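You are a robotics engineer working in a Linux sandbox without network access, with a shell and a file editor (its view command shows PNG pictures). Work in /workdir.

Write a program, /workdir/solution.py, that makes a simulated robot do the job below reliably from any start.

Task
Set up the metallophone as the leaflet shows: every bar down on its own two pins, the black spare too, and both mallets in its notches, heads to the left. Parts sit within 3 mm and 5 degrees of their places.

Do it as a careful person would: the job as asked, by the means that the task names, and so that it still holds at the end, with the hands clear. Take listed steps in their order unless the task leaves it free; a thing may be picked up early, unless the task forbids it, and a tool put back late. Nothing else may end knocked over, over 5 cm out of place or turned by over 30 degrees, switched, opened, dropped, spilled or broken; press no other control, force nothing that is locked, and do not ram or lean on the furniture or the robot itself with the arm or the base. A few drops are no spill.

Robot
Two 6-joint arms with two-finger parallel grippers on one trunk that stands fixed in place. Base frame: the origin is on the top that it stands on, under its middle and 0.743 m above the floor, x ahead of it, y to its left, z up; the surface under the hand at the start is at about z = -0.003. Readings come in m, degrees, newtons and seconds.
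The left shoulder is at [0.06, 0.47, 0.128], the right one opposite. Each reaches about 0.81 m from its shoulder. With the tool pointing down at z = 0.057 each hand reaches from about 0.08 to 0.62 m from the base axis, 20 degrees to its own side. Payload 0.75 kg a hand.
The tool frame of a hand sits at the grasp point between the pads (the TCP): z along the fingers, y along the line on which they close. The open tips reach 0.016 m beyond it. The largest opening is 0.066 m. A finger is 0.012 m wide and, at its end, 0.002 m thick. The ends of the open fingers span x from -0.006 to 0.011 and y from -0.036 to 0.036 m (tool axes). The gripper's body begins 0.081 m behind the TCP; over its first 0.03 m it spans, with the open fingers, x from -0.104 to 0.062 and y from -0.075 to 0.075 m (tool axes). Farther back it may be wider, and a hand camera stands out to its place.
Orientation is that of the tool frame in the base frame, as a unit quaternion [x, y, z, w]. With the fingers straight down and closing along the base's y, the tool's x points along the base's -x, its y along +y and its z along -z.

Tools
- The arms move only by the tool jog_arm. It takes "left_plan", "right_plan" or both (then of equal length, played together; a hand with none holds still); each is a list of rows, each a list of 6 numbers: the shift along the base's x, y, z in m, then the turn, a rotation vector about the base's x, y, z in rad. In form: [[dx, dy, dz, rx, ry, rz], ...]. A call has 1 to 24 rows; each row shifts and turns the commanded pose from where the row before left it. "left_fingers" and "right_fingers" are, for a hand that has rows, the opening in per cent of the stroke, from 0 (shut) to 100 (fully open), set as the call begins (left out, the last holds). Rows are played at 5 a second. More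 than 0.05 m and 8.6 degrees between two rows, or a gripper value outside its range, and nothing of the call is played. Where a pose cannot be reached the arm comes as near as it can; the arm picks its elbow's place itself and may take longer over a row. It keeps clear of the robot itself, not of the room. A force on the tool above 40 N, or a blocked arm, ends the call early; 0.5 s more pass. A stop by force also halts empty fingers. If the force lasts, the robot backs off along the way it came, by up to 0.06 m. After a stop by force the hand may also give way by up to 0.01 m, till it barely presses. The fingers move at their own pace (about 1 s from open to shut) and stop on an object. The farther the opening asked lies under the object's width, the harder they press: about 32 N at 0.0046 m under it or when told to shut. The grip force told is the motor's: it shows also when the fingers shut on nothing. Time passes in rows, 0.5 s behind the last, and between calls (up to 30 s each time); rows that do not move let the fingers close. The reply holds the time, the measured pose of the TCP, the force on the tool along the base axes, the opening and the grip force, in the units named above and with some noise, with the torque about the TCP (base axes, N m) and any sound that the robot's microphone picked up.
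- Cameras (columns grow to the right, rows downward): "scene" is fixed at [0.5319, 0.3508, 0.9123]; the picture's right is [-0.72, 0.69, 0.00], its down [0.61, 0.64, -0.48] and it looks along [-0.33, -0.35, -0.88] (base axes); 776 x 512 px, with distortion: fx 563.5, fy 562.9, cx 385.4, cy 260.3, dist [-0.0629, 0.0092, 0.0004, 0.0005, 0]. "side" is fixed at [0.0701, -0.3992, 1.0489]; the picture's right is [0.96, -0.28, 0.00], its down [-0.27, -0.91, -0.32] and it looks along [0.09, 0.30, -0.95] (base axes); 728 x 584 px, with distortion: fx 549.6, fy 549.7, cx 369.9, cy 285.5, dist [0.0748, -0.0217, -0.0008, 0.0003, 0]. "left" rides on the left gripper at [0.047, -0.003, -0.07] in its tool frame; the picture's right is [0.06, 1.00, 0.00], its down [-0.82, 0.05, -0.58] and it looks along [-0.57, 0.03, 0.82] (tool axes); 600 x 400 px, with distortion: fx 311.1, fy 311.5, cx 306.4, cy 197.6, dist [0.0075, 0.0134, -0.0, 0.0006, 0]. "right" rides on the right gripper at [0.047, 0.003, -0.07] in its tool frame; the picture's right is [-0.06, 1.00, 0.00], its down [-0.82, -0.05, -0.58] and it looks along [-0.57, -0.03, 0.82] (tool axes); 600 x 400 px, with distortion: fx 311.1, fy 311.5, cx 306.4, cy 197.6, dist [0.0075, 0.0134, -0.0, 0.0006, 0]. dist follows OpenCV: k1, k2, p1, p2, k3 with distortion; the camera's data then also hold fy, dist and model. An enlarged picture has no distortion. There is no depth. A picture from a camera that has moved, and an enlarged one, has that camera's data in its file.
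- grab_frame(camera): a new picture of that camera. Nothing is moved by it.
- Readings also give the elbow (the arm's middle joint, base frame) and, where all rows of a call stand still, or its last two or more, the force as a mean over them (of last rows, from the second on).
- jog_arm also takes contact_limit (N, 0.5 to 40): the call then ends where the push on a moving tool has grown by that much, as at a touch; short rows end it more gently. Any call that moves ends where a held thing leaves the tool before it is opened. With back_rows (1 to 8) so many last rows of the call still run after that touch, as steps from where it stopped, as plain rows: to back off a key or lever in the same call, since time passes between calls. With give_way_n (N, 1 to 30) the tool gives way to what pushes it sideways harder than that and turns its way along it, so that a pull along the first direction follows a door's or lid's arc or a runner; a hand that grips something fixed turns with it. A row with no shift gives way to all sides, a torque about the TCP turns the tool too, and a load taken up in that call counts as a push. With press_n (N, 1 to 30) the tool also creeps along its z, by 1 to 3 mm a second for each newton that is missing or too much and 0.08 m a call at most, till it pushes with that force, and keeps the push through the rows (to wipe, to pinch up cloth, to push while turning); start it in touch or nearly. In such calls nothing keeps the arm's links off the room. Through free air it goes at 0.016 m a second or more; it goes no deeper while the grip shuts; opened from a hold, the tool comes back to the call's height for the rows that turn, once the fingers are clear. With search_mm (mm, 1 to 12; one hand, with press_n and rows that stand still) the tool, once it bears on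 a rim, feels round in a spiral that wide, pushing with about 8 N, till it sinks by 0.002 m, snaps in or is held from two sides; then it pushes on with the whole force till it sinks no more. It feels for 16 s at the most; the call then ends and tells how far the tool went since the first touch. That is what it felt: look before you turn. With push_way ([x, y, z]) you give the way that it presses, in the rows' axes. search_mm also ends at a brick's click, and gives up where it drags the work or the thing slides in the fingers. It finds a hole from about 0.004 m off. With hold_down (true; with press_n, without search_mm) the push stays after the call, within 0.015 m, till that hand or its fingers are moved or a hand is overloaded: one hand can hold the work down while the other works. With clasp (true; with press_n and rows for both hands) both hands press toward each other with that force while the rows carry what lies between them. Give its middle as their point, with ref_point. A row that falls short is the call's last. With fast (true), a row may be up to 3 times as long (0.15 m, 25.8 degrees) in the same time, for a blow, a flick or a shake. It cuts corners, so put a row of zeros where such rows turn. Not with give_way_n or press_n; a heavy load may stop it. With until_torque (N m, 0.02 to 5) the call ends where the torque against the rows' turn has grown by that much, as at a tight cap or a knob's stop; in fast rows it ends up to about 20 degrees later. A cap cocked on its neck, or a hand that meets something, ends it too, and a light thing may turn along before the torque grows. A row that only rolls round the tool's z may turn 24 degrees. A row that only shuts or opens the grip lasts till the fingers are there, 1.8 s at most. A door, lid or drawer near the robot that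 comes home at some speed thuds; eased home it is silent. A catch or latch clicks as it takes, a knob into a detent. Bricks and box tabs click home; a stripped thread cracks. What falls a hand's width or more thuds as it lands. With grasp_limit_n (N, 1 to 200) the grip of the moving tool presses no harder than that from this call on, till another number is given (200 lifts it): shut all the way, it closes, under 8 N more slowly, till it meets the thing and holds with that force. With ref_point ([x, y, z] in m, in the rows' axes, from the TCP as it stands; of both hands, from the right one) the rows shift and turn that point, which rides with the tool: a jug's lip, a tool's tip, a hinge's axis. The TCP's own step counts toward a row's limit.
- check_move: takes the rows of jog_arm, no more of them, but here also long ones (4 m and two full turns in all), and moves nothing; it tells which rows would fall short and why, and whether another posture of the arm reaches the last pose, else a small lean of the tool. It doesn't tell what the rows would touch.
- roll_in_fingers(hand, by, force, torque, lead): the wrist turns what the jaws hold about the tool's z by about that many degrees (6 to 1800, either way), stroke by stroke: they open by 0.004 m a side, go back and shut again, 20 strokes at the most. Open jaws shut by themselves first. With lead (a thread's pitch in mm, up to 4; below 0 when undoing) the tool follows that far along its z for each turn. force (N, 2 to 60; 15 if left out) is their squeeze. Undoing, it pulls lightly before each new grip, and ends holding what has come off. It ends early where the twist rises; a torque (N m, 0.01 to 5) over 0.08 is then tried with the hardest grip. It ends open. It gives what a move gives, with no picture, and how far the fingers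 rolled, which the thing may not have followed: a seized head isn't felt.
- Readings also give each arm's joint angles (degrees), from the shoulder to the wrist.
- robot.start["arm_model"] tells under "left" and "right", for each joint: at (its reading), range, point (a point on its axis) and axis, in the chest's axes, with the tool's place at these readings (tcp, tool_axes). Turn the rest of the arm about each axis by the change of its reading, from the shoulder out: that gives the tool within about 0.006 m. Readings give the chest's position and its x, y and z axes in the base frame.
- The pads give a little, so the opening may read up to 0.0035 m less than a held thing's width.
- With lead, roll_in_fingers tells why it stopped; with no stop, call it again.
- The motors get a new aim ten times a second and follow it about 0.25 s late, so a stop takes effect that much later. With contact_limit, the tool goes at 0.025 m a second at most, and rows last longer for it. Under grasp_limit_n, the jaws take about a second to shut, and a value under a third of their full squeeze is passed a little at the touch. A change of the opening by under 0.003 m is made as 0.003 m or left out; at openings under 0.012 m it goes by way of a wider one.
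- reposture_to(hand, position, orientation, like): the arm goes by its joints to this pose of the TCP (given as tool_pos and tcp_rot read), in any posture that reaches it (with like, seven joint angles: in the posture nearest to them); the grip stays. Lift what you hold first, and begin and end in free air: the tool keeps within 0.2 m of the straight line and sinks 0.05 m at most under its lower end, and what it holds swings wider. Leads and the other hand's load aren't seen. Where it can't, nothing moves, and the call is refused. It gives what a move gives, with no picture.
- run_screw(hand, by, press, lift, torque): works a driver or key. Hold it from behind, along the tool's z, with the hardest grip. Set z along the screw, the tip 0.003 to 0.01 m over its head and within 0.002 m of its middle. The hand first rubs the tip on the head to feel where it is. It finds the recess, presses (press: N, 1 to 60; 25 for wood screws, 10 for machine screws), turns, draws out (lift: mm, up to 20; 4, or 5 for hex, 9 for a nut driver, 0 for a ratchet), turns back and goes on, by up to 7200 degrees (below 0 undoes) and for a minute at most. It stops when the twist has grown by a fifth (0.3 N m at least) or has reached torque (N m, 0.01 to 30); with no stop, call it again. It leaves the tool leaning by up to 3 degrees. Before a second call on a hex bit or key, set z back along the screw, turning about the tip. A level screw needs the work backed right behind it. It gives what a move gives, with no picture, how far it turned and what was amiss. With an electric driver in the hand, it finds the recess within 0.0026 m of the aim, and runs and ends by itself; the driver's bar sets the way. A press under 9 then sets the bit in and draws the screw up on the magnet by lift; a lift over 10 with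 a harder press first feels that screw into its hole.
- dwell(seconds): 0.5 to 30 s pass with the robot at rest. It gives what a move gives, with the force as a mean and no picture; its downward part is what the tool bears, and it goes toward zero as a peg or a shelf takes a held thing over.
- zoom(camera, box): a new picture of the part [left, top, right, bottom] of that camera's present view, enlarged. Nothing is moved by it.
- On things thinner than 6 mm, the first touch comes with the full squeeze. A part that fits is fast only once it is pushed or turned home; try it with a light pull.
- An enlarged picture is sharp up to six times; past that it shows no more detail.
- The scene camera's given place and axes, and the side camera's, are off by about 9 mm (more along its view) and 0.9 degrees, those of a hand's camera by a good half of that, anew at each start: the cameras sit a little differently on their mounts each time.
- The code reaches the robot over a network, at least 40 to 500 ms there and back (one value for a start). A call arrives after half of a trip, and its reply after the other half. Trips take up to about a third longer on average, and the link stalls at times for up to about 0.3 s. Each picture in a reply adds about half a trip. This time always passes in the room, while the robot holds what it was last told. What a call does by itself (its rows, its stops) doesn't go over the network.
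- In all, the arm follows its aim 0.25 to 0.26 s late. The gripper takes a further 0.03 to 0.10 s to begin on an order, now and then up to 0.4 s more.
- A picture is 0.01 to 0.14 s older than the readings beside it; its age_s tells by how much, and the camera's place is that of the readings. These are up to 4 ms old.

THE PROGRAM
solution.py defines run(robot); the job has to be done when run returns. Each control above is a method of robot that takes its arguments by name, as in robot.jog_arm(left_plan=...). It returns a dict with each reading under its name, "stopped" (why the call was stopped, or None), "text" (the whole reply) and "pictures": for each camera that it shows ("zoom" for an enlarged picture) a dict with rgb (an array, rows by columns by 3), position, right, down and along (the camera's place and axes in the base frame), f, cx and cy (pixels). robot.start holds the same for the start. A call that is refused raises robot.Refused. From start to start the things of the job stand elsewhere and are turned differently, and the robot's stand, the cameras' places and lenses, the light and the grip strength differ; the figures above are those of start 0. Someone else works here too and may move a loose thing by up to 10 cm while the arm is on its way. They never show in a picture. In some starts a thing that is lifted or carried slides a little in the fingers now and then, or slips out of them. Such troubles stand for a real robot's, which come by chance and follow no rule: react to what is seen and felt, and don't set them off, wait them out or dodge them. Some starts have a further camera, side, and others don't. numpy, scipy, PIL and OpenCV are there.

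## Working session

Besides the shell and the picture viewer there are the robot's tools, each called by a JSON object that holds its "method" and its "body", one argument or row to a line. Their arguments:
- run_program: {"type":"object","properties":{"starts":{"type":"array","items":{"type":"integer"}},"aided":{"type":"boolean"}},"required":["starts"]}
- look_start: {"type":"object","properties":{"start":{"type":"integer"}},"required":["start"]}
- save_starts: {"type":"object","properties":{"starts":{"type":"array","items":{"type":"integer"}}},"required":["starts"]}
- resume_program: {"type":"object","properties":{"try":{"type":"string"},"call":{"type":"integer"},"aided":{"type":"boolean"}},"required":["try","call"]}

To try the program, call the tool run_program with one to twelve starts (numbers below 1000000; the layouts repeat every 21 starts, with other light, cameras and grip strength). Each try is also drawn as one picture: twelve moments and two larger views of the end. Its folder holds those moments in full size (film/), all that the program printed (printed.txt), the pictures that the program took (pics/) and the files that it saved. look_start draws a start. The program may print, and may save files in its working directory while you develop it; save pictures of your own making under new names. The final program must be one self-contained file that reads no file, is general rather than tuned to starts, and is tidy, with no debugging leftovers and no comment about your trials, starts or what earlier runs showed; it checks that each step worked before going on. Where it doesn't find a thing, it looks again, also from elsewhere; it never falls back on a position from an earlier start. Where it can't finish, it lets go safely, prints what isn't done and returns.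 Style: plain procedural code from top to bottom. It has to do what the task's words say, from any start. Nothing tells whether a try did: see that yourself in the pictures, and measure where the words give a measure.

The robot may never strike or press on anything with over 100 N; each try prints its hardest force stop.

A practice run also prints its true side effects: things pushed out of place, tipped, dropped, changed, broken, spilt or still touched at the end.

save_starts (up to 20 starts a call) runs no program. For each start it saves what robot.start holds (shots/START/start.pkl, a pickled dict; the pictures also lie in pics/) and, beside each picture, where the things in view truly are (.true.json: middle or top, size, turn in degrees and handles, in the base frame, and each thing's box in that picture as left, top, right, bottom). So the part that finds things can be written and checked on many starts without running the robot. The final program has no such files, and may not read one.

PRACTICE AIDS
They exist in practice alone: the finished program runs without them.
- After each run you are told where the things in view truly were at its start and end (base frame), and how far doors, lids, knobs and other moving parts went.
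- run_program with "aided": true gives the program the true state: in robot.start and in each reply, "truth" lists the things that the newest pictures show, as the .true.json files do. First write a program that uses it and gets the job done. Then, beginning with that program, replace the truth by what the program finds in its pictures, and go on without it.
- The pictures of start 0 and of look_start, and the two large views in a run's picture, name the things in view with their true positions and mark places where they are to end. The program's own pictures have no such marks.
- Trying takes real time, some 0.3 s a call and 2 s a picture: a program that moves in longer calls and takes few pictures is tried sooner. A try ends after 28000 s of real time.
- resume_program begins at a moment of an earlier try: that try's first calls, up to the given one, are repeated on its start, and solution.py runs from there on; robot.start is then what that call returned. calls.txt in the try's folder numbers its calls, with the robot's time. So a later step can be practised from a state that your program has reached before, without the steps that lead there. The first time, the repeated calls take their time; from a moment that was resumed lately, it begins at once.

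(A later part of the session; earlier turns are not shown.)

```bash
cd /workdir && ls && wc -l src/*.py && cat build.py && cat src/a_head.py src/b_model.py
```

```text
ba.py
build.py
camfix18.npy
dev.py
ds.py
err12.pkl
exp1.py
exp2.py
explib.py
m0.png
m1.png
mont.py
old
pics
runs
shots
solution.py
src
start0
t1.py
t10.py
t11.py
t12.py
t13.py
t14.py
t15.py
t16.py
t17.py
t18.py
t19.py
t2.py
t20.py
t21.py
t3.py
t4.py
t5.py
t6.py
t7.py
t8.py
t9.py
tab.py
tri.py
truecams.pkl
vw.py
   86 src/a_head.py
  123 src/b_model.py
  237 src/c_track.py
  191 src/d_arm.py
  217 src/e_find.py
  187 src/f_sight.py
  123 src/g_plan.py
  231 src/h_job.py
   79 src/z_debug.py
 1474 total
import glob,sys
s=''.join(open(f).read() for f in sorted(glob.glob('/workdir/src/[a-y]_*.py')))
if len(sys.argv)>1 and sys.argv[1]=='debug':
    d=open('/workdir/src/z_debug.py').read()
    if len(sys.argv)>2: d=d.replace('ONLY = None','ONLY = '+sys.argv[2])
    if len(sys.argv)>3: d=d.replace('LIMIT = 6','LIMIT = '+sys.argv[3])
    s+=d
compile(s,'solution.py','exec'); open('/workdir/solution.py','w').write(s); print(len(s.splitlines()),'lines')
"""Sets up the metallophone: the spare bar, the bars from long to short, then the two mallets."""
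from itertools import product
from types import SimpleNamespace

import cv2
import numpy as np
from scipy.optimize import linear_sum_assignment
from scipy.spatial.transform import Rotation

MM = 0.001
DEG = np.pi / 180
UP = np.array([0.0, 0.0, 1.0])


# ---------------------------------------------------------------- poses

def pose(position=(0, 0, 0), rotation=None):
    T = np.eye(4)
    T[:3, 3] = position
    if rotation is not None:
        T[:3, :3] = rotation
    return T


def turn(vector):
    return Rotation.from_rotvec(vector).as_matrix()


def turn_of(R):
    return Rotation.from_matrix(R[:3, :3]).as_rotvec()


def flat(x, y, z, yaw=0.0):
    return pose((x, y, z), turn(UP * yaw))


def inv(T):
    return pose(-T[:3, :3].T @ T[:3, 3], T[:3, :3].T)


def moved(T, points):
    return np.asarray(points) @ T[:3, :3].T + T[:3, 3]


def shifted(T, shift):
    return pose(T[:3, 3] + shift, T[:3, :3])


def yaw_of(T):
    return np.arctan2(T[1, 0], T[0, 0])


def wrap(angle):
    return (angle + np.pi) % (2 * np.pi) - np.pi


def unit(v):
    return v / (np.linalg.norm(v, axis=-1, keepdims=True) + 1e-12)


def norm(v):
    return np.linalg.norm(v, axis=-1)


def twist(d):
    """The pose change for six numbers: a shift and a rotation vector."""
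    return pose(d[:3], turn(d[3:]))


def twist_of(T):
    return np.r_[T[:3, 3], turn_of(T)]


def carry(T):
    """The matrix that takes a twist given in the axes of T to the axes that T is given in."""
    A = np.zeros((6, 6))
    A[:3, :3] = A[3:, 3:] = T[:3, :3]
    A[:3, 3:] = np.cross(T[:3, 3], T[:3, :3].T).T
    return A


def doubt(shift, tilt, about=None):
    """Covariance of a pose: shifts in mm and turns in degrees, along and about the axes of a pose."""
    sigma = np.r_[np.ones(3) * shift * MM, np.ones(3) * tilt * DEG]
    A = np.eye(6) if about is None else carry(about)
    return A @ np.diag(sigma ** 2) @ A.T


# ---------------------------------------------------------------- shapes of the things (sizes in mm)

COLOURS = {'red': (175, 35, 38), 'orange': (215, 105, 35), 'yellow': (205, 165, 35), 'green': (45, 125, 50),
           'teal': (35, 135, 135), 'blue': (35, 65, 150), 'purple': (95, 45, 135), 'black': (38, 38, 38),
           'wood': (165, 120, 75), 'felt': (95, 35, 36), 'pin': (24, 24, 24), 'table': (195, 185, 160),
           'shade': (105, 80, 55), 'ball': (30, 70, 150), 'stick': (205, 160, 105)}
SCALE = list(zip(['red', 'orange', 'yellow', 'green', 'teal', 'blue', 'purple'], 'CDEFGAB'))
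PITCH, LONGEST, SHORTER, BAR_LINE = 27.0, 172.0, 6.5, 27.0
BAR_WIDTH, BAR_THICK, HOLE, NODE = 20.0, 5.0, 2.7, 0.276
BOARD, FELT, PIN_HEIGHT = 10.0, 42.7, 15.0
SPARE_SEAT, SPARE_LENGTH = (112.0, 104.0, 22.6), 114.0
NOTCH_BLOCKS, NOTCH_LINE, NOTCH_APART, NOTCH_FLOOR, NOTCH_TOP = (-75.0, 85.0), -88.4, 15.7, 24.0, 31.3
HEAD, STICK, STICK_END, HEAD_SEAT = 10.9, 3.5, 233.0, -110.0
FINGER = np.array([(13.5, 14.4, -13.4), (7.4, 1.9, 16.1), (7.4, 0.2, 16.1), (-2.3, 0.05, 15.8), (-15.8, 3.8, -21.4)]) * MM


def solid(kind, centre, half, colour, trust=1.0, slant=0.0, taper=1.0):
    """A box, an upright rod, a lying stick, a ball or a hole; trust is the weight of its edges in a fit."""
    A = np.diag(np.asarray(half, float) * MM)
    A[1, 0] = slant * A[0, 0]
    if kind == 'stick':
        kind, A = 'rod', A[:, [2, 0, 1]]
    return SimpleNamespace(kind=kind, c=np.asarray(centre, float) * MM, A=A, colour=colour, trust=trust, taper=taper)


def block(x, y, half_x, half_y, foot, top, colour, trust, slant=0.0):
    return solid('box', (x, y, (foot + top) / 2), (half_x, half_y, (top - foot) / 2), colour, trust, slant)


def placed(shape, T, trust=1.0):
    return [SimpleNamespace(**{**vars(s), 'c': moved(T, s.c), 'A': T[:3, :3] @ s.A, 'trust': s.trust * trust}) for s in shape]


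def distance_to(shape, points):
    """How far points are from the nearest solid of a shape; below 0 inside one."""
    best = np.full(points.shape[:-1], 1.0)
    for s in shape:
        if s.kind != 'hole':
            B = np.linalg.inv(s.A)
            beyond = (np.abs((points - s.c) @ B.T) - 1) / norm(B)
            best = np.minimum(best, norm(beyond.clip(0)) + beyond.max(-1).clip(None, 0))
    return best


def bar_shape(colour, length):
    """A bar about its middle: x across it, y along it and toward the top of its letter."""
    holes = [solid('hole', (0, side * NODE * length, BAR_THICK / 2), (HOLE, HOLE, BAR_THICK), colour) for side in (-1, 1)]
    return [solid('box', (0, 0, 0), (BAR_WIDTH / 2, length / 2, BAR_THICK / 2), colour)] + holes


def mallet_shape():
    """A mallet about the middle of its head, the stick along y."""
    return [solid('ball', (0, 0, 0), (HEAD, HEAD, HEAD), 'ball', 2.0),
            solid('stick', (0, (STICK_END + HEAD) / 2, 0), (STICK, (STICK_END - HEAD) / 2, STICK), 'stick', 0.5)]


def pin_shape(x, y, foot):
    return [solid('rod', (x, y, foot + 5.75), (1.7, 1.7, 5.75), 'pin'),
            solid('rod', (x, y, foot + PIN_HEIGHT - 1.75), (1.7, 1.7, 1.75), 'pin', taper=0.47)]


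def frame_shape():
    """The frame over the middle of its foot: x from the long bars to the short ones, y away from the player."""
    parts = [block(0, 0, 189.7, 117.7, 0, BOARD, 'wood', 0.4)]
    for side in (-1, 1):
        y, slant = BAR_LINE + side * NODE * (LONGEST - 6 * SHORTER), -side * NODE * SHORTER / PITCH
        parts += [block(0, y, 180, 6, BOARD, FELT - 2.7, 'wood', 0, slant),
                  block(0, y, 180, 4.85, FELT - 2.7, FELT, 'felt', 1, slant),
                  block(side * 176, BAR_LINE, 5, 36.7 - side * 11.7, BOARD, 38, 'wood', 0)]
        for x in PITCH * np.arange(-6, 7):
            parts += pin_shape(x, y + slant * x, FELT)
        x, y, top = np.add(SPARE_SEAT, (side * NODE * SPARE_LENGTH, 0, 0))
        parts += [block(x, y, 5.7, 9.7, BOARD, top, 'felt', 0.7)] + pin_shape(x, y, top)
    for x in NOTCH_BLOCKS:
        parts.append(block(x, NOTCH_LINE, 4.85, 28.25, BOARD, NOTCH_FLOOR, 'wood', 0.5))
        for y, half in ((0, 11.25), (-24.2, 4.05), (24.2, 4.05)):
            parts.append(block(x, NOTCH_LINE + y, 4.85, half, NOTCH_FLOOR, NOTCH_TOP, 'wood', 0.5))
    return parts


def finger_outline(width):
    """The edges by which the hand's camera sees the two fingers, in the tool's axes."""
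    parts = []
    for side in (-1, 1):
        points = (FINGER + (0, width / 2, 0)) * (1, side, 1)
        for a, b, out in zip(points, points[1:], ((1, 0, 1), (1, 0, 1), (0, -side, 0), (0, -side, 0))):
            A = np.array([out, np.cross(out, b - a), (b - a) / 2]).T
            parts.append(SimpleNamespace(kind='line', c=(a + b) / 2, A=A, colour='pin', trust=1.0, taper=1.0))
    return parts


def on_axis(*places):
    return np.array([(0, y, 0) for y in places]) * MM


def make_part(name, seat, **facts):
    """A part lies along its y. Its keys are the points that must meet the seat, which takes it from the height entry."""
    return SimpleNamespace(name=name, seat=seat, T=None, score=0.0, rest=None, ruled_out=[], missed=[], **facts)


def make_bar(name, colour, letter, length, seat, yaw):
    return make_part(name, flat(*np.add(seat, (0, 0, BAR_THICK / 2)) * MM, yaw), is_bar=True, colour=colour, letter=letter,
                     length=length * MM, width=BAR_WIDTH * MM, thick=BAR_THICK * MM, shape=bar_shape(colour, length),
                     ends=on_axis(-length / 2, length / 2), keys=on_axis(-NODE * length, NODE * length), entry=PIN_HEIGHT * MM)


def make_mallet(name, side):
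    seat = flat(*np.array((HEAD_SEAT, NOTCH_LINE + side * NOTCH_APART, NOTCH_FLOOR + STICK)) * MM, -np.pi / 2)
    return make_part(name, seat, is_bar=False, width=2 * STICK * MM, thick=2 * STICK * MM, shape=mallet_shape(),
                     ends=on_axis(-HEAD, STICK_END), keys=on_axis(*np.subtract(NOTCH_BLOCKS, HEAD_SEAT)),
                     entry=(NOTCH_TOP - NOTCH_FLOOR) * MM)


def leaflet_steps():
    """The parts in the leaflet's order, each with its seat in the frame's axes."""
    parts = [make_bar('spare black bar', 'black', 'F#', SPARE_LENGTH, SPARE_SEAT, -np.pi / 2)]
    for k in range(13):
        colour, letter = SCALE[k % 7]
        name = ('long ' if k < 7 else 'short ') + colour + ' bar'
        parts.append(make_bar(name, colour, letter, LONGEST - k * SHORTER, ((k - 6) * PITCH, BAR_LINE, FELT), 0.0))
    return parts + [make_mallet('first mallet', 1), make_mallet('second mallet', -1)]
```

```bash
cd /workdir && cat src/c_track.py src/d_arm.py
```

```text
# ---------------------------------------------------------------- fitting shapes to a picture

OPPONENT = np.array([[0.2, 0.2, 0.2], [0.707, -0.707, 0.0], [0.408, 0.408, -0.816]], np.float32)
BOX_EDGES = np.array([np.roll([[[0, 0, 1], [a, 0, 0], [0, b, 0]]], k, axis=2)[0]
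                      for k in range(3) for a in (-1, 1) for b in (-1, 1)], float)


def tone(rgb):
    """Brightness and two hue axes; differences of these don't depend on exposure or colour cast."""
    return np.log(np.asarray(rgb, np.float32) + 14) @ OPPONENT.T


def view_of(picture):
    R = np.array([picture['right'], picture['down'], picture['along']]).T
    rgb = np.asarray(picture['rgb'])
    return SimpleNamespace(T=pose(picture['position'], Rotation.from_matrix(R).as_matrix()), rgb=rgb, tone=tone(rgb),
                           f=np.array([picture['f'], picture.get('fy', picture['f'])]),
                           centre=np.array([picture['cx'], picture['cy']]),
                           dist=np.array(picture.get('dist', np.zeros(5))), size=np.array(rgb.shape[1::-1]),
                           hidden=np.zeros(rgb.shape[:2], np.uint8))


def project(view, points):
    """Pixels of points given in the camera's axes."""
    depth = np.maximum(points[..., 2], 0.005)
    x, y = np.clip(points[..., 0] / depth, -2, 2), np.clip(points[..., 1] / depth, -2, 2)
    k1, k2, p1, p2, k3 = view.dist
    r2 = np.minimum(x * x + y * y, 2.0)
    gain = 1 + r2 * (k1 + r2 * (k2 + r2 * k3))
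    bent = [x * gain + 2 * p1 * x * y + p2 * (r2 + 2 * x * x), y * gain + p1 * (r2 + 2 * y * y) + 2 * p2 * x * y]
    return np.stack(bent, -1) * view.f + view.centre


def sample(image, pixels):
    """An image's values at an array of pixels with two or more dimensions."""
    grid = pixels.reshape(pixels.shape[0], -1, 2).astype(np.float32)
    values = cv2.remap(image, grid, None, cv2.INTER_LINEAR, borderMode=cv2.BORDER_REPLICATE)
    return values.reshape(pixels.shape[:-1] + image.shape[2:])


def in_sight(view, pixels, margin=3):
    inside = np.all((pixels > margin) & (pixels < view.size - 1 - margin), -1)
    at = np.clip(np.round(pixels), 0, view.size - 1).astype(int)
    return inside & (view.hidden[at[..., 1], at[..., 0]] == 0)


def outline(s):
    """The edges of a solid given in the camera's axes: rows of start, end, outward way, and whether it is a crease."""
    if s.kind == 'box':
        along, one, two = (BOX_EDGES[:, k] @ s.A.T for k in range(3))
        middle = s.c + one + two
        normals = [unit(BOX_EDGES[:, k] @ np.linalg.inv(s.A)) for k in (1, 2)]
        front = [np.sum(n * unit(middle), 1) < -0.02 for n in normals]
        out = np.where(front[0][:, None], two, one)
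        keep = front[0] | front[1]
        return (middle - along)[keep], (middle + along)[keep], unit(out)[keep], (front[0] & front[1])[keep]
    radius, axis = norm(s.A[:, 0]), s.A[:, 2]
    if s.kind == 'line':
        return (s.c - axis)[None], (s.c + axis)[None], unit(s.A.T[:1]), np.zeros(1, bool)
    if s.kind == 'rod':
        across = unit(np.cross(axis, s.c))
        out = np.array([across, -across])
        return s.c - axis + out * radius, s.c + axis + out * radius * s.taper, out, np.zeros(2, bool)
    if s.kind == 'ball':
        a = unit(np.cross(s.c, [0.3, 1, 0]))
        b = unit(np.cross(s.c, a))
        radius /= np.sqrt(max(1 - (radius / norm(s.c)) ** 2, 0.1))
    else:
        a, b = unit(s.A[:, 0]), unit(s.A[:, 1])
    angle = np.linspace(0, 2 * np.pi, 17)[:, None]
    ring = np.cos(angle) * a + np.sin(angle) * b
    out = unit(ring[1:] + ring[:-1]) * (1 if s.kind == 'ball' else -1)
    ring = s.c + ring * radius * 1.015
    return ring[:-1], ring[1:], out, np.zeros(16, bool)


def first_hit(solids, rays, skip):
    """For rays from the camera: the solid that each meets first (-1 for none), and at what multiple of its length."""
    best, which = np.full(len(rays), np.inf), np.full(len(rays), -1)
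    for k, s in enumerate(solids):
        if s.kind in ('hole', 'line'):
            continue
        B = np.linalg.inv(s.A * ([0.85, 0.85, 1] if s.kind == 'rod' else 0.8 if s.kind == 'ball' else 1))
        origin, way = -B @ s.c, rays @ B.T + 1e-12
        a, b = (-1 - origin) / way, (1 - origin) / way
        near, far = np.minimum(a, b).max(1), np.maximum(a, b).min(1)
        hit = (near < far) & (near > 0) & (near < best) & (skip != k)
        for hole in solids[k + 1:k + 3]:
            if hole.kind == 'hole':
                hit[hit] = norm(rays[hit] * near[hit, None] - hole.c) > norm(hole.A[:, 0])
        best[hit], which[hit] = near[hit], k
    return which, best


def edge_points(view, T, shape, others, ground, spacing=5.0):
    """Points on the visible edges of a shape at T (camera's axes), with the change of tone expected across each."""
    solids = placed(shape, T) + list(others)
    rows = []
    for k, s in enumerate(solids[:len(shape)]):
        if s.trust > 0 and not (s.kind == 'hole' and s.A[:, 2] @ s.c > 0):
            edges = outline(s)
            rows.append(np.c_[edges + (np.full(len(edges[0]), k),)])
    rows = np.concatenate(rows)
    start, end = rows[:, 0:3], rows[:, 3:6]
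    span = norm(end - start) * view.f[0] / np.maximum((start[:, 2] + end[:, 2]) / 2, 0.06) / spacing
    count = np.clip(np.round(span), 1, 150).astype(int)
    index = np.repeat(np.arange(len(rows)), count)
    share = (np.arange(len(index)) - np.repeat(np.cumsum(count) - count, count) + 0.5) / count[index]
    points = start[index] + share[:, None] * (end - start)[index]
    pixels = project(view, points)
    keep = in_sight(view, pixels) & (points[:, 2] > 0.02)
    points, pixels, index = points[keep], pixels[keep], index[keep]
    along, out, crease, owner = unit(end - start)[index], rows[index, 6:9], rows[index, 9] > 0, rows[index, 10].astype(int)
    tangent = project(view, points + along * MM) - pixels
    normal = unit(tangent[:, ::-1] * [1, -1])
    normal *= np.sign(np.sum(normal * (project(view, points + out * MM) - pixels), 1) + 1e-12)[:, None]
    step = np.c_[normal * points[:, 2:] / view.f * 1.5, np.zeros(len(points))]
    is_hole = np.array([s.kind == 'hole' for s in solids])[owner]
    skip = np.where(is_hole, np.where(np.array([s.kind == 'box' for s in solids])[owner - 1], owner - 1, owner - 2), owner)
    _, inner = first_hit(solids, points - step, skip)
    behind, outer = first_hit(solids, points + step, skip)
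    tones = tone([COLOURS[s.colour] for s in solids] + [COLOURS[ground]])
    change = tones[behind] - tones[owner]
    change[is_hole] = (tone(COLOURS['pin']) - tones[owner[is_hole]]) * [1, 0.5, 0.5]
    plain = crease | (norm(change) < 0.05)
    weight = np.array([s.trust for s in solids])[owner] * np.clip(span / count, 0.2, 1)[index]
    slack = 1 - 1.5 * MM / norm(points)
    keep = (inner > slack) & (outer > 1 - 4 * MM / norm(points)) & (norm(tangent) > 0.15 * view.f[0] * MM / points[:, 2])
    keep &= ~plain | (np.array([s.colour == 'wood' for s in solids])[owner])
    change[plain] = [1, 0, 0]
    return SimpleNamespace(points=points[keep], pixels=pixels[keep], normal=normal[keep], change=unit(change[keep]),
                           plain=plain[keep], weight=(weight * np.where(plain, 0.4, 1))[keep], owner=owner[keep])


def agreement(steps, edges):
    """How well tone steps (points, ..., 3) match those expected at the edge points."""
    shape = (-1,) + (1,) * (steps.ndim - 2)
    along = np.sum(steps * edges.change.reshape(shape + (3,)), -1)
    along = np.where(edges.plain.reshape(shape), np.abs(along), np.maximum(along, 0))
    return along * along / (norm(steps) + 1e-6)


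def find_edges(view, edges, reach):
    """For each edge point: how far along its normal the matching edge lies in the picture, and how clear it is."""
    offsets = np.arange(-reach - 2, reach + 2.01, 0.5)
    line = edges.pixels[:, None] + offsets[:, None] * edges.normal[:, None]
    side = edges.normal[:, None, ::-1] * [1, -1]
    profile = sum(sample(view.tone, line + k * side) for k in (-1.5, -0.5, 0.5, 1.5)) / 4
    steps = (profile[:, 6:] + profile[:, 5:-1] + profile[:, 4:-2] - profile[:, 2:-4] - profile[:, 1:-5] - profile[:, :-6]) / 3
    match, offsets = agreement(steps, edges), offsets[3:-3]
    peak = (match[:, 1:-1] >= match[:, 2:]) & (match[:, 1:-1] > match[:, :-2])
    merit = peak * np.sqrt(match[:, 1:-1]) * np.exp(-0.5 * (offsets[1:-1] / reach) ** 2)
    at, row = merit.argmax(1) + 1, np.arange(len(match))
    before, top, after = match[row, at - 1], match[row, at], match[row, at + 1]
    fine = np.clip(0.25 * (before - after) / np.minimum(before - 2 * top + after, -1e-9), -0.25, 0.25)
    return offsets[at] + fine, np.clip((top - 0.015) / 0.06, 0, 1) * (merit.max(1) > 0)


def edge_slopes(view, T, edges):
    """How far each edge point goes along its normal (pixels) for a twist of the shape in its own axes."""
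    x, y, z = edges.points.T
    n = edges.normal * view.f
    pull = np.c_[n[:, 0] / z, n[:, 1] / z, -(n[:, 0] * x + n[:, 1] * y) / z ** 2] @ T[:3, :3]
    return np.c_[pull, np.cross(moved(inv(T), edges.points), pull)]


def search_pose(view, T, shape, cov, others, ground):
    """Tries many poses around T, narrowing in on the one whose edges the picture supports best."""
    random = np.random.default_rng(0)
    edges = edge_points(view, T, shape, others, ground, 7.0)
    if len(edges.points) < 8:
        return T
    use = random.permutation(len(edges.points))[:260]
    edges = SimpleNamespace(**{key: value[use] for key, value in vars(edges).items()})
    local, slopes = moved(inv(T), edges.points), edge_slopes(view, T, edges)
    pivot = carry(pose(local.mean(0)))
    back = np.linalg.inv(pivot)
    prior = back @ cov @ back.T
    slopes, local, middle = slopes @ pivot, local - local.mean(0), T @ pose(local.mean(0))
    stiff = np.linalg.inv(prior)
    spread = np.sqrt(np.mean(np.sum(slopes @ prior * slopes, 1)))
    trials = random.multivariate_normal(np.zeros(6), prior * 1.5, 2500)
    trials[0] = 0
    blur = np.clip(spread / 4, 1.2, 5.0)
    while True:
        soft = cv2.GaussianBlur(view.tone, (0, 0), blur * 0.7)
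        R = T[:3, :3] @ turn(trials[:, 3:])
        points = np.einsum('hij,nj->nhi', R, local, optimize=True) + moved(middle, trials[:, :3])
        pixels = project(view, points.astype(np.float32))
        step = edges.normal[:, None] * blur
        match = agreement(sample(soft, pixels + step) - sample(soft, pixels - step), edges)
        match = np.where(in_sight(view, pixels, 0), match / (match + 0.1), 0.15)
        score = edges.weight @ match / edges.weight.sum() - 0.002 * np.sum(trials @ stiff * trials, 1)
        best = trials[np.argsort(-score)[:20]]
        if blur < 1.2:
            return middle @ twist(best[0]) @ inv(inv(T) @ middle)
        blur *= 0.7
        near = np.linalg.inv(slopes.T @ slopes / len(slopes) / (1.5 * blur) ** 2 + stiff * 4)
        trials = np.repeat(best, 35, 0) + random.multivariate_normal(np.zeros(6), near, 700)
        trials[:20] = best


def fit_pose(view, T0, shape, cov, others=(), ground='table', search=True):
    """Fits a shape expected at T0 (camera's axes) with covariance cov (its own axes) to the edges in a picture."""
    T = search_pose(view, T0, shape, cov, others, ground) if search else T0
    stiff = np.linalg.inv(cov)
    for reach in (4.0, 3.0, 2.0, 2.0):
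        edges = edge_points(view, T, shape, others, ground)
        if len(edges.points) < 8:
            return SimpleNamespace(T=T0, cov=cov, support=0.0, count=0, off=0.0)
        gap, clear = find_edges(view, edges, reach)
        slopes, so_far, d = edge_slopes(view, T, edges), twist_of(inv(T0) @ T), np.zeros(6)
        for _ in range(4):
            weight = edges.weight * clear / (1 + ((gap - slopes @ d) / (0.3 * reach)) ** 2) ** 2
            know = (slopes.T * weight) @ slopes + stiff
            d = np.linalg.solve(know, (slopes.T * weight) @ gap - stiff @ so_far)
        T = T @ twist(d)
    good = clear * (np.abs(gap - slopes @ d) < 1.2)
    firm = edges.weight * ~edges.plain
    so_far = twist_of(inv(T0) @ T)
    return SimpleNamespace(T=T, cov=np.linalg.inv(know), support=firm @ good / (firm.sum() + 1e-9), count=firm @ good,
                           off=np.sqrt(so_far @ stiff @ so_far), edges=edges, good=good, gap=gap - slopes @ d)


def hide_fingers(view, mount, width):
    """Marks the part of a hand's picture that its fingers and their carriages cover."""
    view.hidden[:] = 0
    for side in (-1, 1):
        outer, inner = FINGER[1] + 2.2 * (FINGER[0] - FINGER[1]), FINGER[3] + 1.8 * (FINGER[4] - FINGER[3])
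        finger = np.vstack([outer, FINGER[1:4], inner])
        carriage = np.array([(x, y, z) for x, z in ((27, -41), (0, -55), (22, -55)) for y in (8, 60)]) * MM
        for points in (finger, carriage):
            pixels = project(view, moved(inv(mount), (points + (0, width / 2, 0)) * (1, side, 1)))
            cv2.fillConvexPoly(view.hidden, cv2.convexHull(np.round(pixels).astype(np.int32)), 1)
    view.hidden = cv2.dilate(view.hidden, np.ones((9, 9), np.uint8))


# ---------------------------------------------------------------- the arms

STROKE, WRIST, REACH, TIP = 0.066, 0.2, 0.592, np.array([0.0025, 0.0, 0.016])
PLAY = np.array([0.6, 1.1, 0.15, 0.05, 0.05, 0.25]) * DEG
SAG = np.array([0.0, 1.7, 0.6, 0.0, 0.0, 0.0]) * DEG
DOWN = np.diag([-1.0, 1.0, -1.0])
TRAVEL, MIDDLE = 0.088, 0.3


class Setback(Exception):
    """A step didn't work out; the job goes on from what is then seen."""


def make_arm(robot, name):
    """offset is what the true joint angles have more than the read ones; side is where each joint is in its play."""
    model, start = robot.start['arm_model'][name], robot.start
    live = [k for k, (low, high) in enumerate(model['range']) if high > low]
    chest = pose(start['chest position'], np.array(start['chest axes']).T)
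    home = pose(model['tcp'], Rotation.from_matrix(np.array(model['tool_axes']).T).as_matrix())
    arm = SimpleNamespace(robot=robot, name=name, live=live, zero=np.radians(model['at'])[live], home=chest @ home,
                          limits=np.radians(model['range'])[live], points=moved(chest, model['point'])[live],
                          axes=unit(np.array(model['axis'])[live] @ chest[:3, :3].T), offset=np.zeros(6),
                          side=np.zeros(6), held=None, grip=None, parked=False, adrift=True, calibrated=False)
    note_readings(arm, start)
    arm.mount = arm.told_mount = inv(tool_pose(arm)) @ view_of(start['pictures'][name]).T
    return arm


def note_readings(arm, reply):
    read = pose(reply[arm.name + '_tool_pos'], Rotation.from_quat(reply[arm.name + '_tcp_rot']).as_matrix())
    arm.joints = solve_joints(arm, read, np.radians(reply[arm.name + '_joint angles'])[arm.live])
    arm.width = reply[arm.name + '_gripper_width']


def tool_at(arm, joints):
    """The tool's pose at these joint angles, and how it shifts and turns with each of them."""
    T, axes, points = np.eye(4), [], []
    for axis, point, angle in zip(arm.axes, arm.points, joints - arm.zero):
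        axes.append(T[:3, :3] @ axis)
        points.append(moved(T, point))
        R = cv2.Rodrigues(axis * angle)[0]
        T = T @ pose(point - R @ point, R)
    T = T @ arm.home
    return T, np.r_[np.cross(axes, T[:3, 3] - points).T, np.transpose(axes)]


def tool_pose(arm):
    return tool_at(arm, arm.joints + arm.offset)[0]


def step_between(A, B):
    """The shift and the turn, both in the base's axes, that lead from one pose to another."""
    return np.r_[B[:3, 3] - A[:3, 3], turn_of(B @ inv(A))]


def solve_joints(arm, T, joints):
    """The joint angles near the given ones that bring the tool nearest to T."""
    for _ in range(30):
        here, J = tool_at(arm, joints)
        miss = step_between(here, T)
        if norm(miss) < 1e-5:
            break
        change = np.linalg.solve(J.T @ J + 1e-5 * np.eye(6), J.T @ miss)
        joints = joints + change / max(1, np.abs(change).max() / 0.4)
    return joints


def stretch(arm, T):
    """The distance from the shoulder to the wrist, for one tool pose or an array of them."""
    return norm(T[..., :3, 3] - WRIST * T[..., :3, 2] - arm.points[1])


def within_limits(arm, joints, margin):
    return np.all((joints > arm.limits[:, 0] + margin) & (joints < arm.limits[:, 1] - margin))


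def joints_for(arm, T, margin=2 * DEG):
    """The joint readings that put the tool at T with the elbow up, or None."""
    if not 0.18 < stretch(arm, T) < REACH + 5 * MM:
        return None
    x, y, _ = moved(T, (0, 0, -WRIST)) - arm.points[1]
    joints = np.r_[np.arctan2(y, x) * arm.axes[0, 2], np.radians([15, 75, 0, 90, 0])]
    joints[5] = yaw_of(inv(tool_at(arm, joints)[0]) @ T) * (arm.axes[5] @ arm.home[:3, 2])
    joints = wrap(solve_joints(arm, T, joints) - arm.offset)
    return joints if within_limits(arm, joints, margin) else None


def jog(arm, rows, opening=None):
    order = {arm.name + '_plan': [[float(v) for v in row] for row in rows]}
    if opening is not None:
        order[arm.name + '_fingers'] = float(np.clip(100 * opening / STROKE, 0, 100))
    reply = arm.robot.jog_arm(**order)
    note_readings(arm, reply)
    arm.parked = False
    if reply['stopped']:
        arm.side = np.zeros(6)
        raise Setback('the %s arm was stopped: %s' % (arm.name, reply['stopped']))


def leverage(arm, joints):
    """Play and sag of the two shoulder joints grow with the tool's distance from the shoulder."""
    lever = norm((tool_at(arm, joints)[0][:3, 3] - arm.points[1])[:2])
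    return np.array([lever, lever, 1, 1, 1, 1])


def drive(arm, goal, pace, settle, opening=None, bow=0.0):
    """Brings the joint readings to a goal along a line, bowed along x; joints that reverse first take up their play."""
    start, change = arm.joints, goal - arm.joints
    side = np.where(np.abs(change) > 0.04 * DEG, np.sign(change), arm.side)
    aims = [joints + (PLAY * lead - SAG) * leverage(arm, joints) for joints, lead in ((start, arm.side), (start, side), (goal, side))]
    here, first, last = (tool_at(arm, aim)[0] for aim in aims)

    def rows_along(shares):
        poses = [pose((1 - u) * first[:3, 3] + u * last[:3, 3] + (4 * u * (1 - u) * bow, 0, 0),
                      tool_at(arm, (1 - u) * aims[1] + u * aims[2])[0][:3, :3]) for u in shares]
        return np.array([step_between(a, b) for a, b in zip(poses, poses[1:])])

    steps = rows_along(np.linspace(0, 1, 11))
    count = max(2, 10 * norm(steps[:, :3]).max() / pace, 10 * norm(steps[:, 3:]).max() / (5 * DEG))
    legs = int(np.ceil(count / 17))
    t = np.linspace(0, 1, int(np.ceil(count / legs)) + 1)
    for leg in range(legs):
        rows = list(rows_along((leg + t * t * (3 - 2 * t)) / legs))
        rows = [step_between(here, first)] * (leg == 0) + rows + [np.zeros(6)] * settle * (leg == legs - 1)
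        jog(arm, rows, opening if leg == 0 else None)
    gone = arm.joints - start
    lag = np.clip(side + (change - gone) / (PLAY * leverage(arm, goal)), -1, 1)
    arm.side = np.where(np.abs(gone) > 1.5 * DEG, np.sign(np.linalg.solve(tool_at(arm, goal)[1], steps[-1])), lag)


def go(arm, T, pace=0.012, gain=1.0, settle=4, opening=None):
    """A short straight move of the tool."""
    goal = solve_joints(arm, T, arm.joints + arm.offset) - arm.offset
    if stretch(arm, T) > REACH + 8 * MM or not within_limits(arm, goal, 0):
        raise Setback('the %s arm is at the end of its reach' % arm.name)
    drive(arm, arm.joints + gain * (goal - arm.joints), pace, settle, opening)


def lowest_point(arm, T):
    points = [TIP] if arm.held is None else [TIP, *moved(arm.grip, arm.held.ends)]
    return moved(T, points)[:, 2].min()


def lifted(arm, T, height=TRAVEL):
    """A tool pose raised till the hand and its load are at a height, and drawn in as far as the reach needs."""
    T = shifted(T, UP * max(height - lowest_point(arm, T), 0))
    inward = unit((arm.points[1] - moved(T, (0, 0, -WRIST))) * [1, 1, 0])
    while stretch(arm, T) > REACH + 4 * MM and T[2, 3] < arm.points[1, 2] + 0.3:
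        T = shifted(T, inward * 2 * MM)
    return T


def rise(arm, height=TRAVEL, settle=0):
    here = tool_pose(arm)
    if lowest_point(arm, here) < height - 0.012:
        go(arm, lifted(arm, here, height), 0.015, settle=settle)


def travel(arm, T, opening=None, settle=4):
    """Takes the tool over the things to T; a long way bows toward the table's middle, clear of what stands around it."""
    goal = joints_for(arm, T)
    if goal is None:
        raise Setback('the %s arm does not reach there' % arm.name)
    rise(arm)
    a, b = tool_pose(arm)[:3, 3], T[:3, 3]
    bow = (MIDDLE - (a[0] + b[0]) / 2) * np.clip((abs(a[1] - b[1]) - 0.1) / 0.3, 0, 0.6)
    drive(arm, goal, 0.028, settle, opening, bow)


def upright(arm, azimuth, radius, height):
    """The tool pointing down at a distance from the shoulder, its camera looking outward; azimuth counts inward."""
    way = -np.sign(arm.points[1, 1]) * azimuth
    x, y, _ = arm.points[1] + radius * np.array([np.cos(way), np.sin(way), 0])
    return pose((x, y, height), turn(UP * way) @ DOWN)


def park(arm):
    if not arm.parked:
        travel(arm, upright(arm, 0, 0.25, 0.22), None if arm.held else STROKE, 0)
        arm.parked = True


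def look(arm):
    """A picture from the hand, placed where the camera is believed to be."""
    view = view_of(arm.robot.grab_frame(camera=arm.name)['pictures'][arm.name])
    arm.joints = solve_joints(arm, view.T @ inv(arm.told_mount), arm.joints)
    view.T = tool_pose(arm) @ arm.mount
    hide_fingers(view, arm.mount, arm.width)
    return view
```

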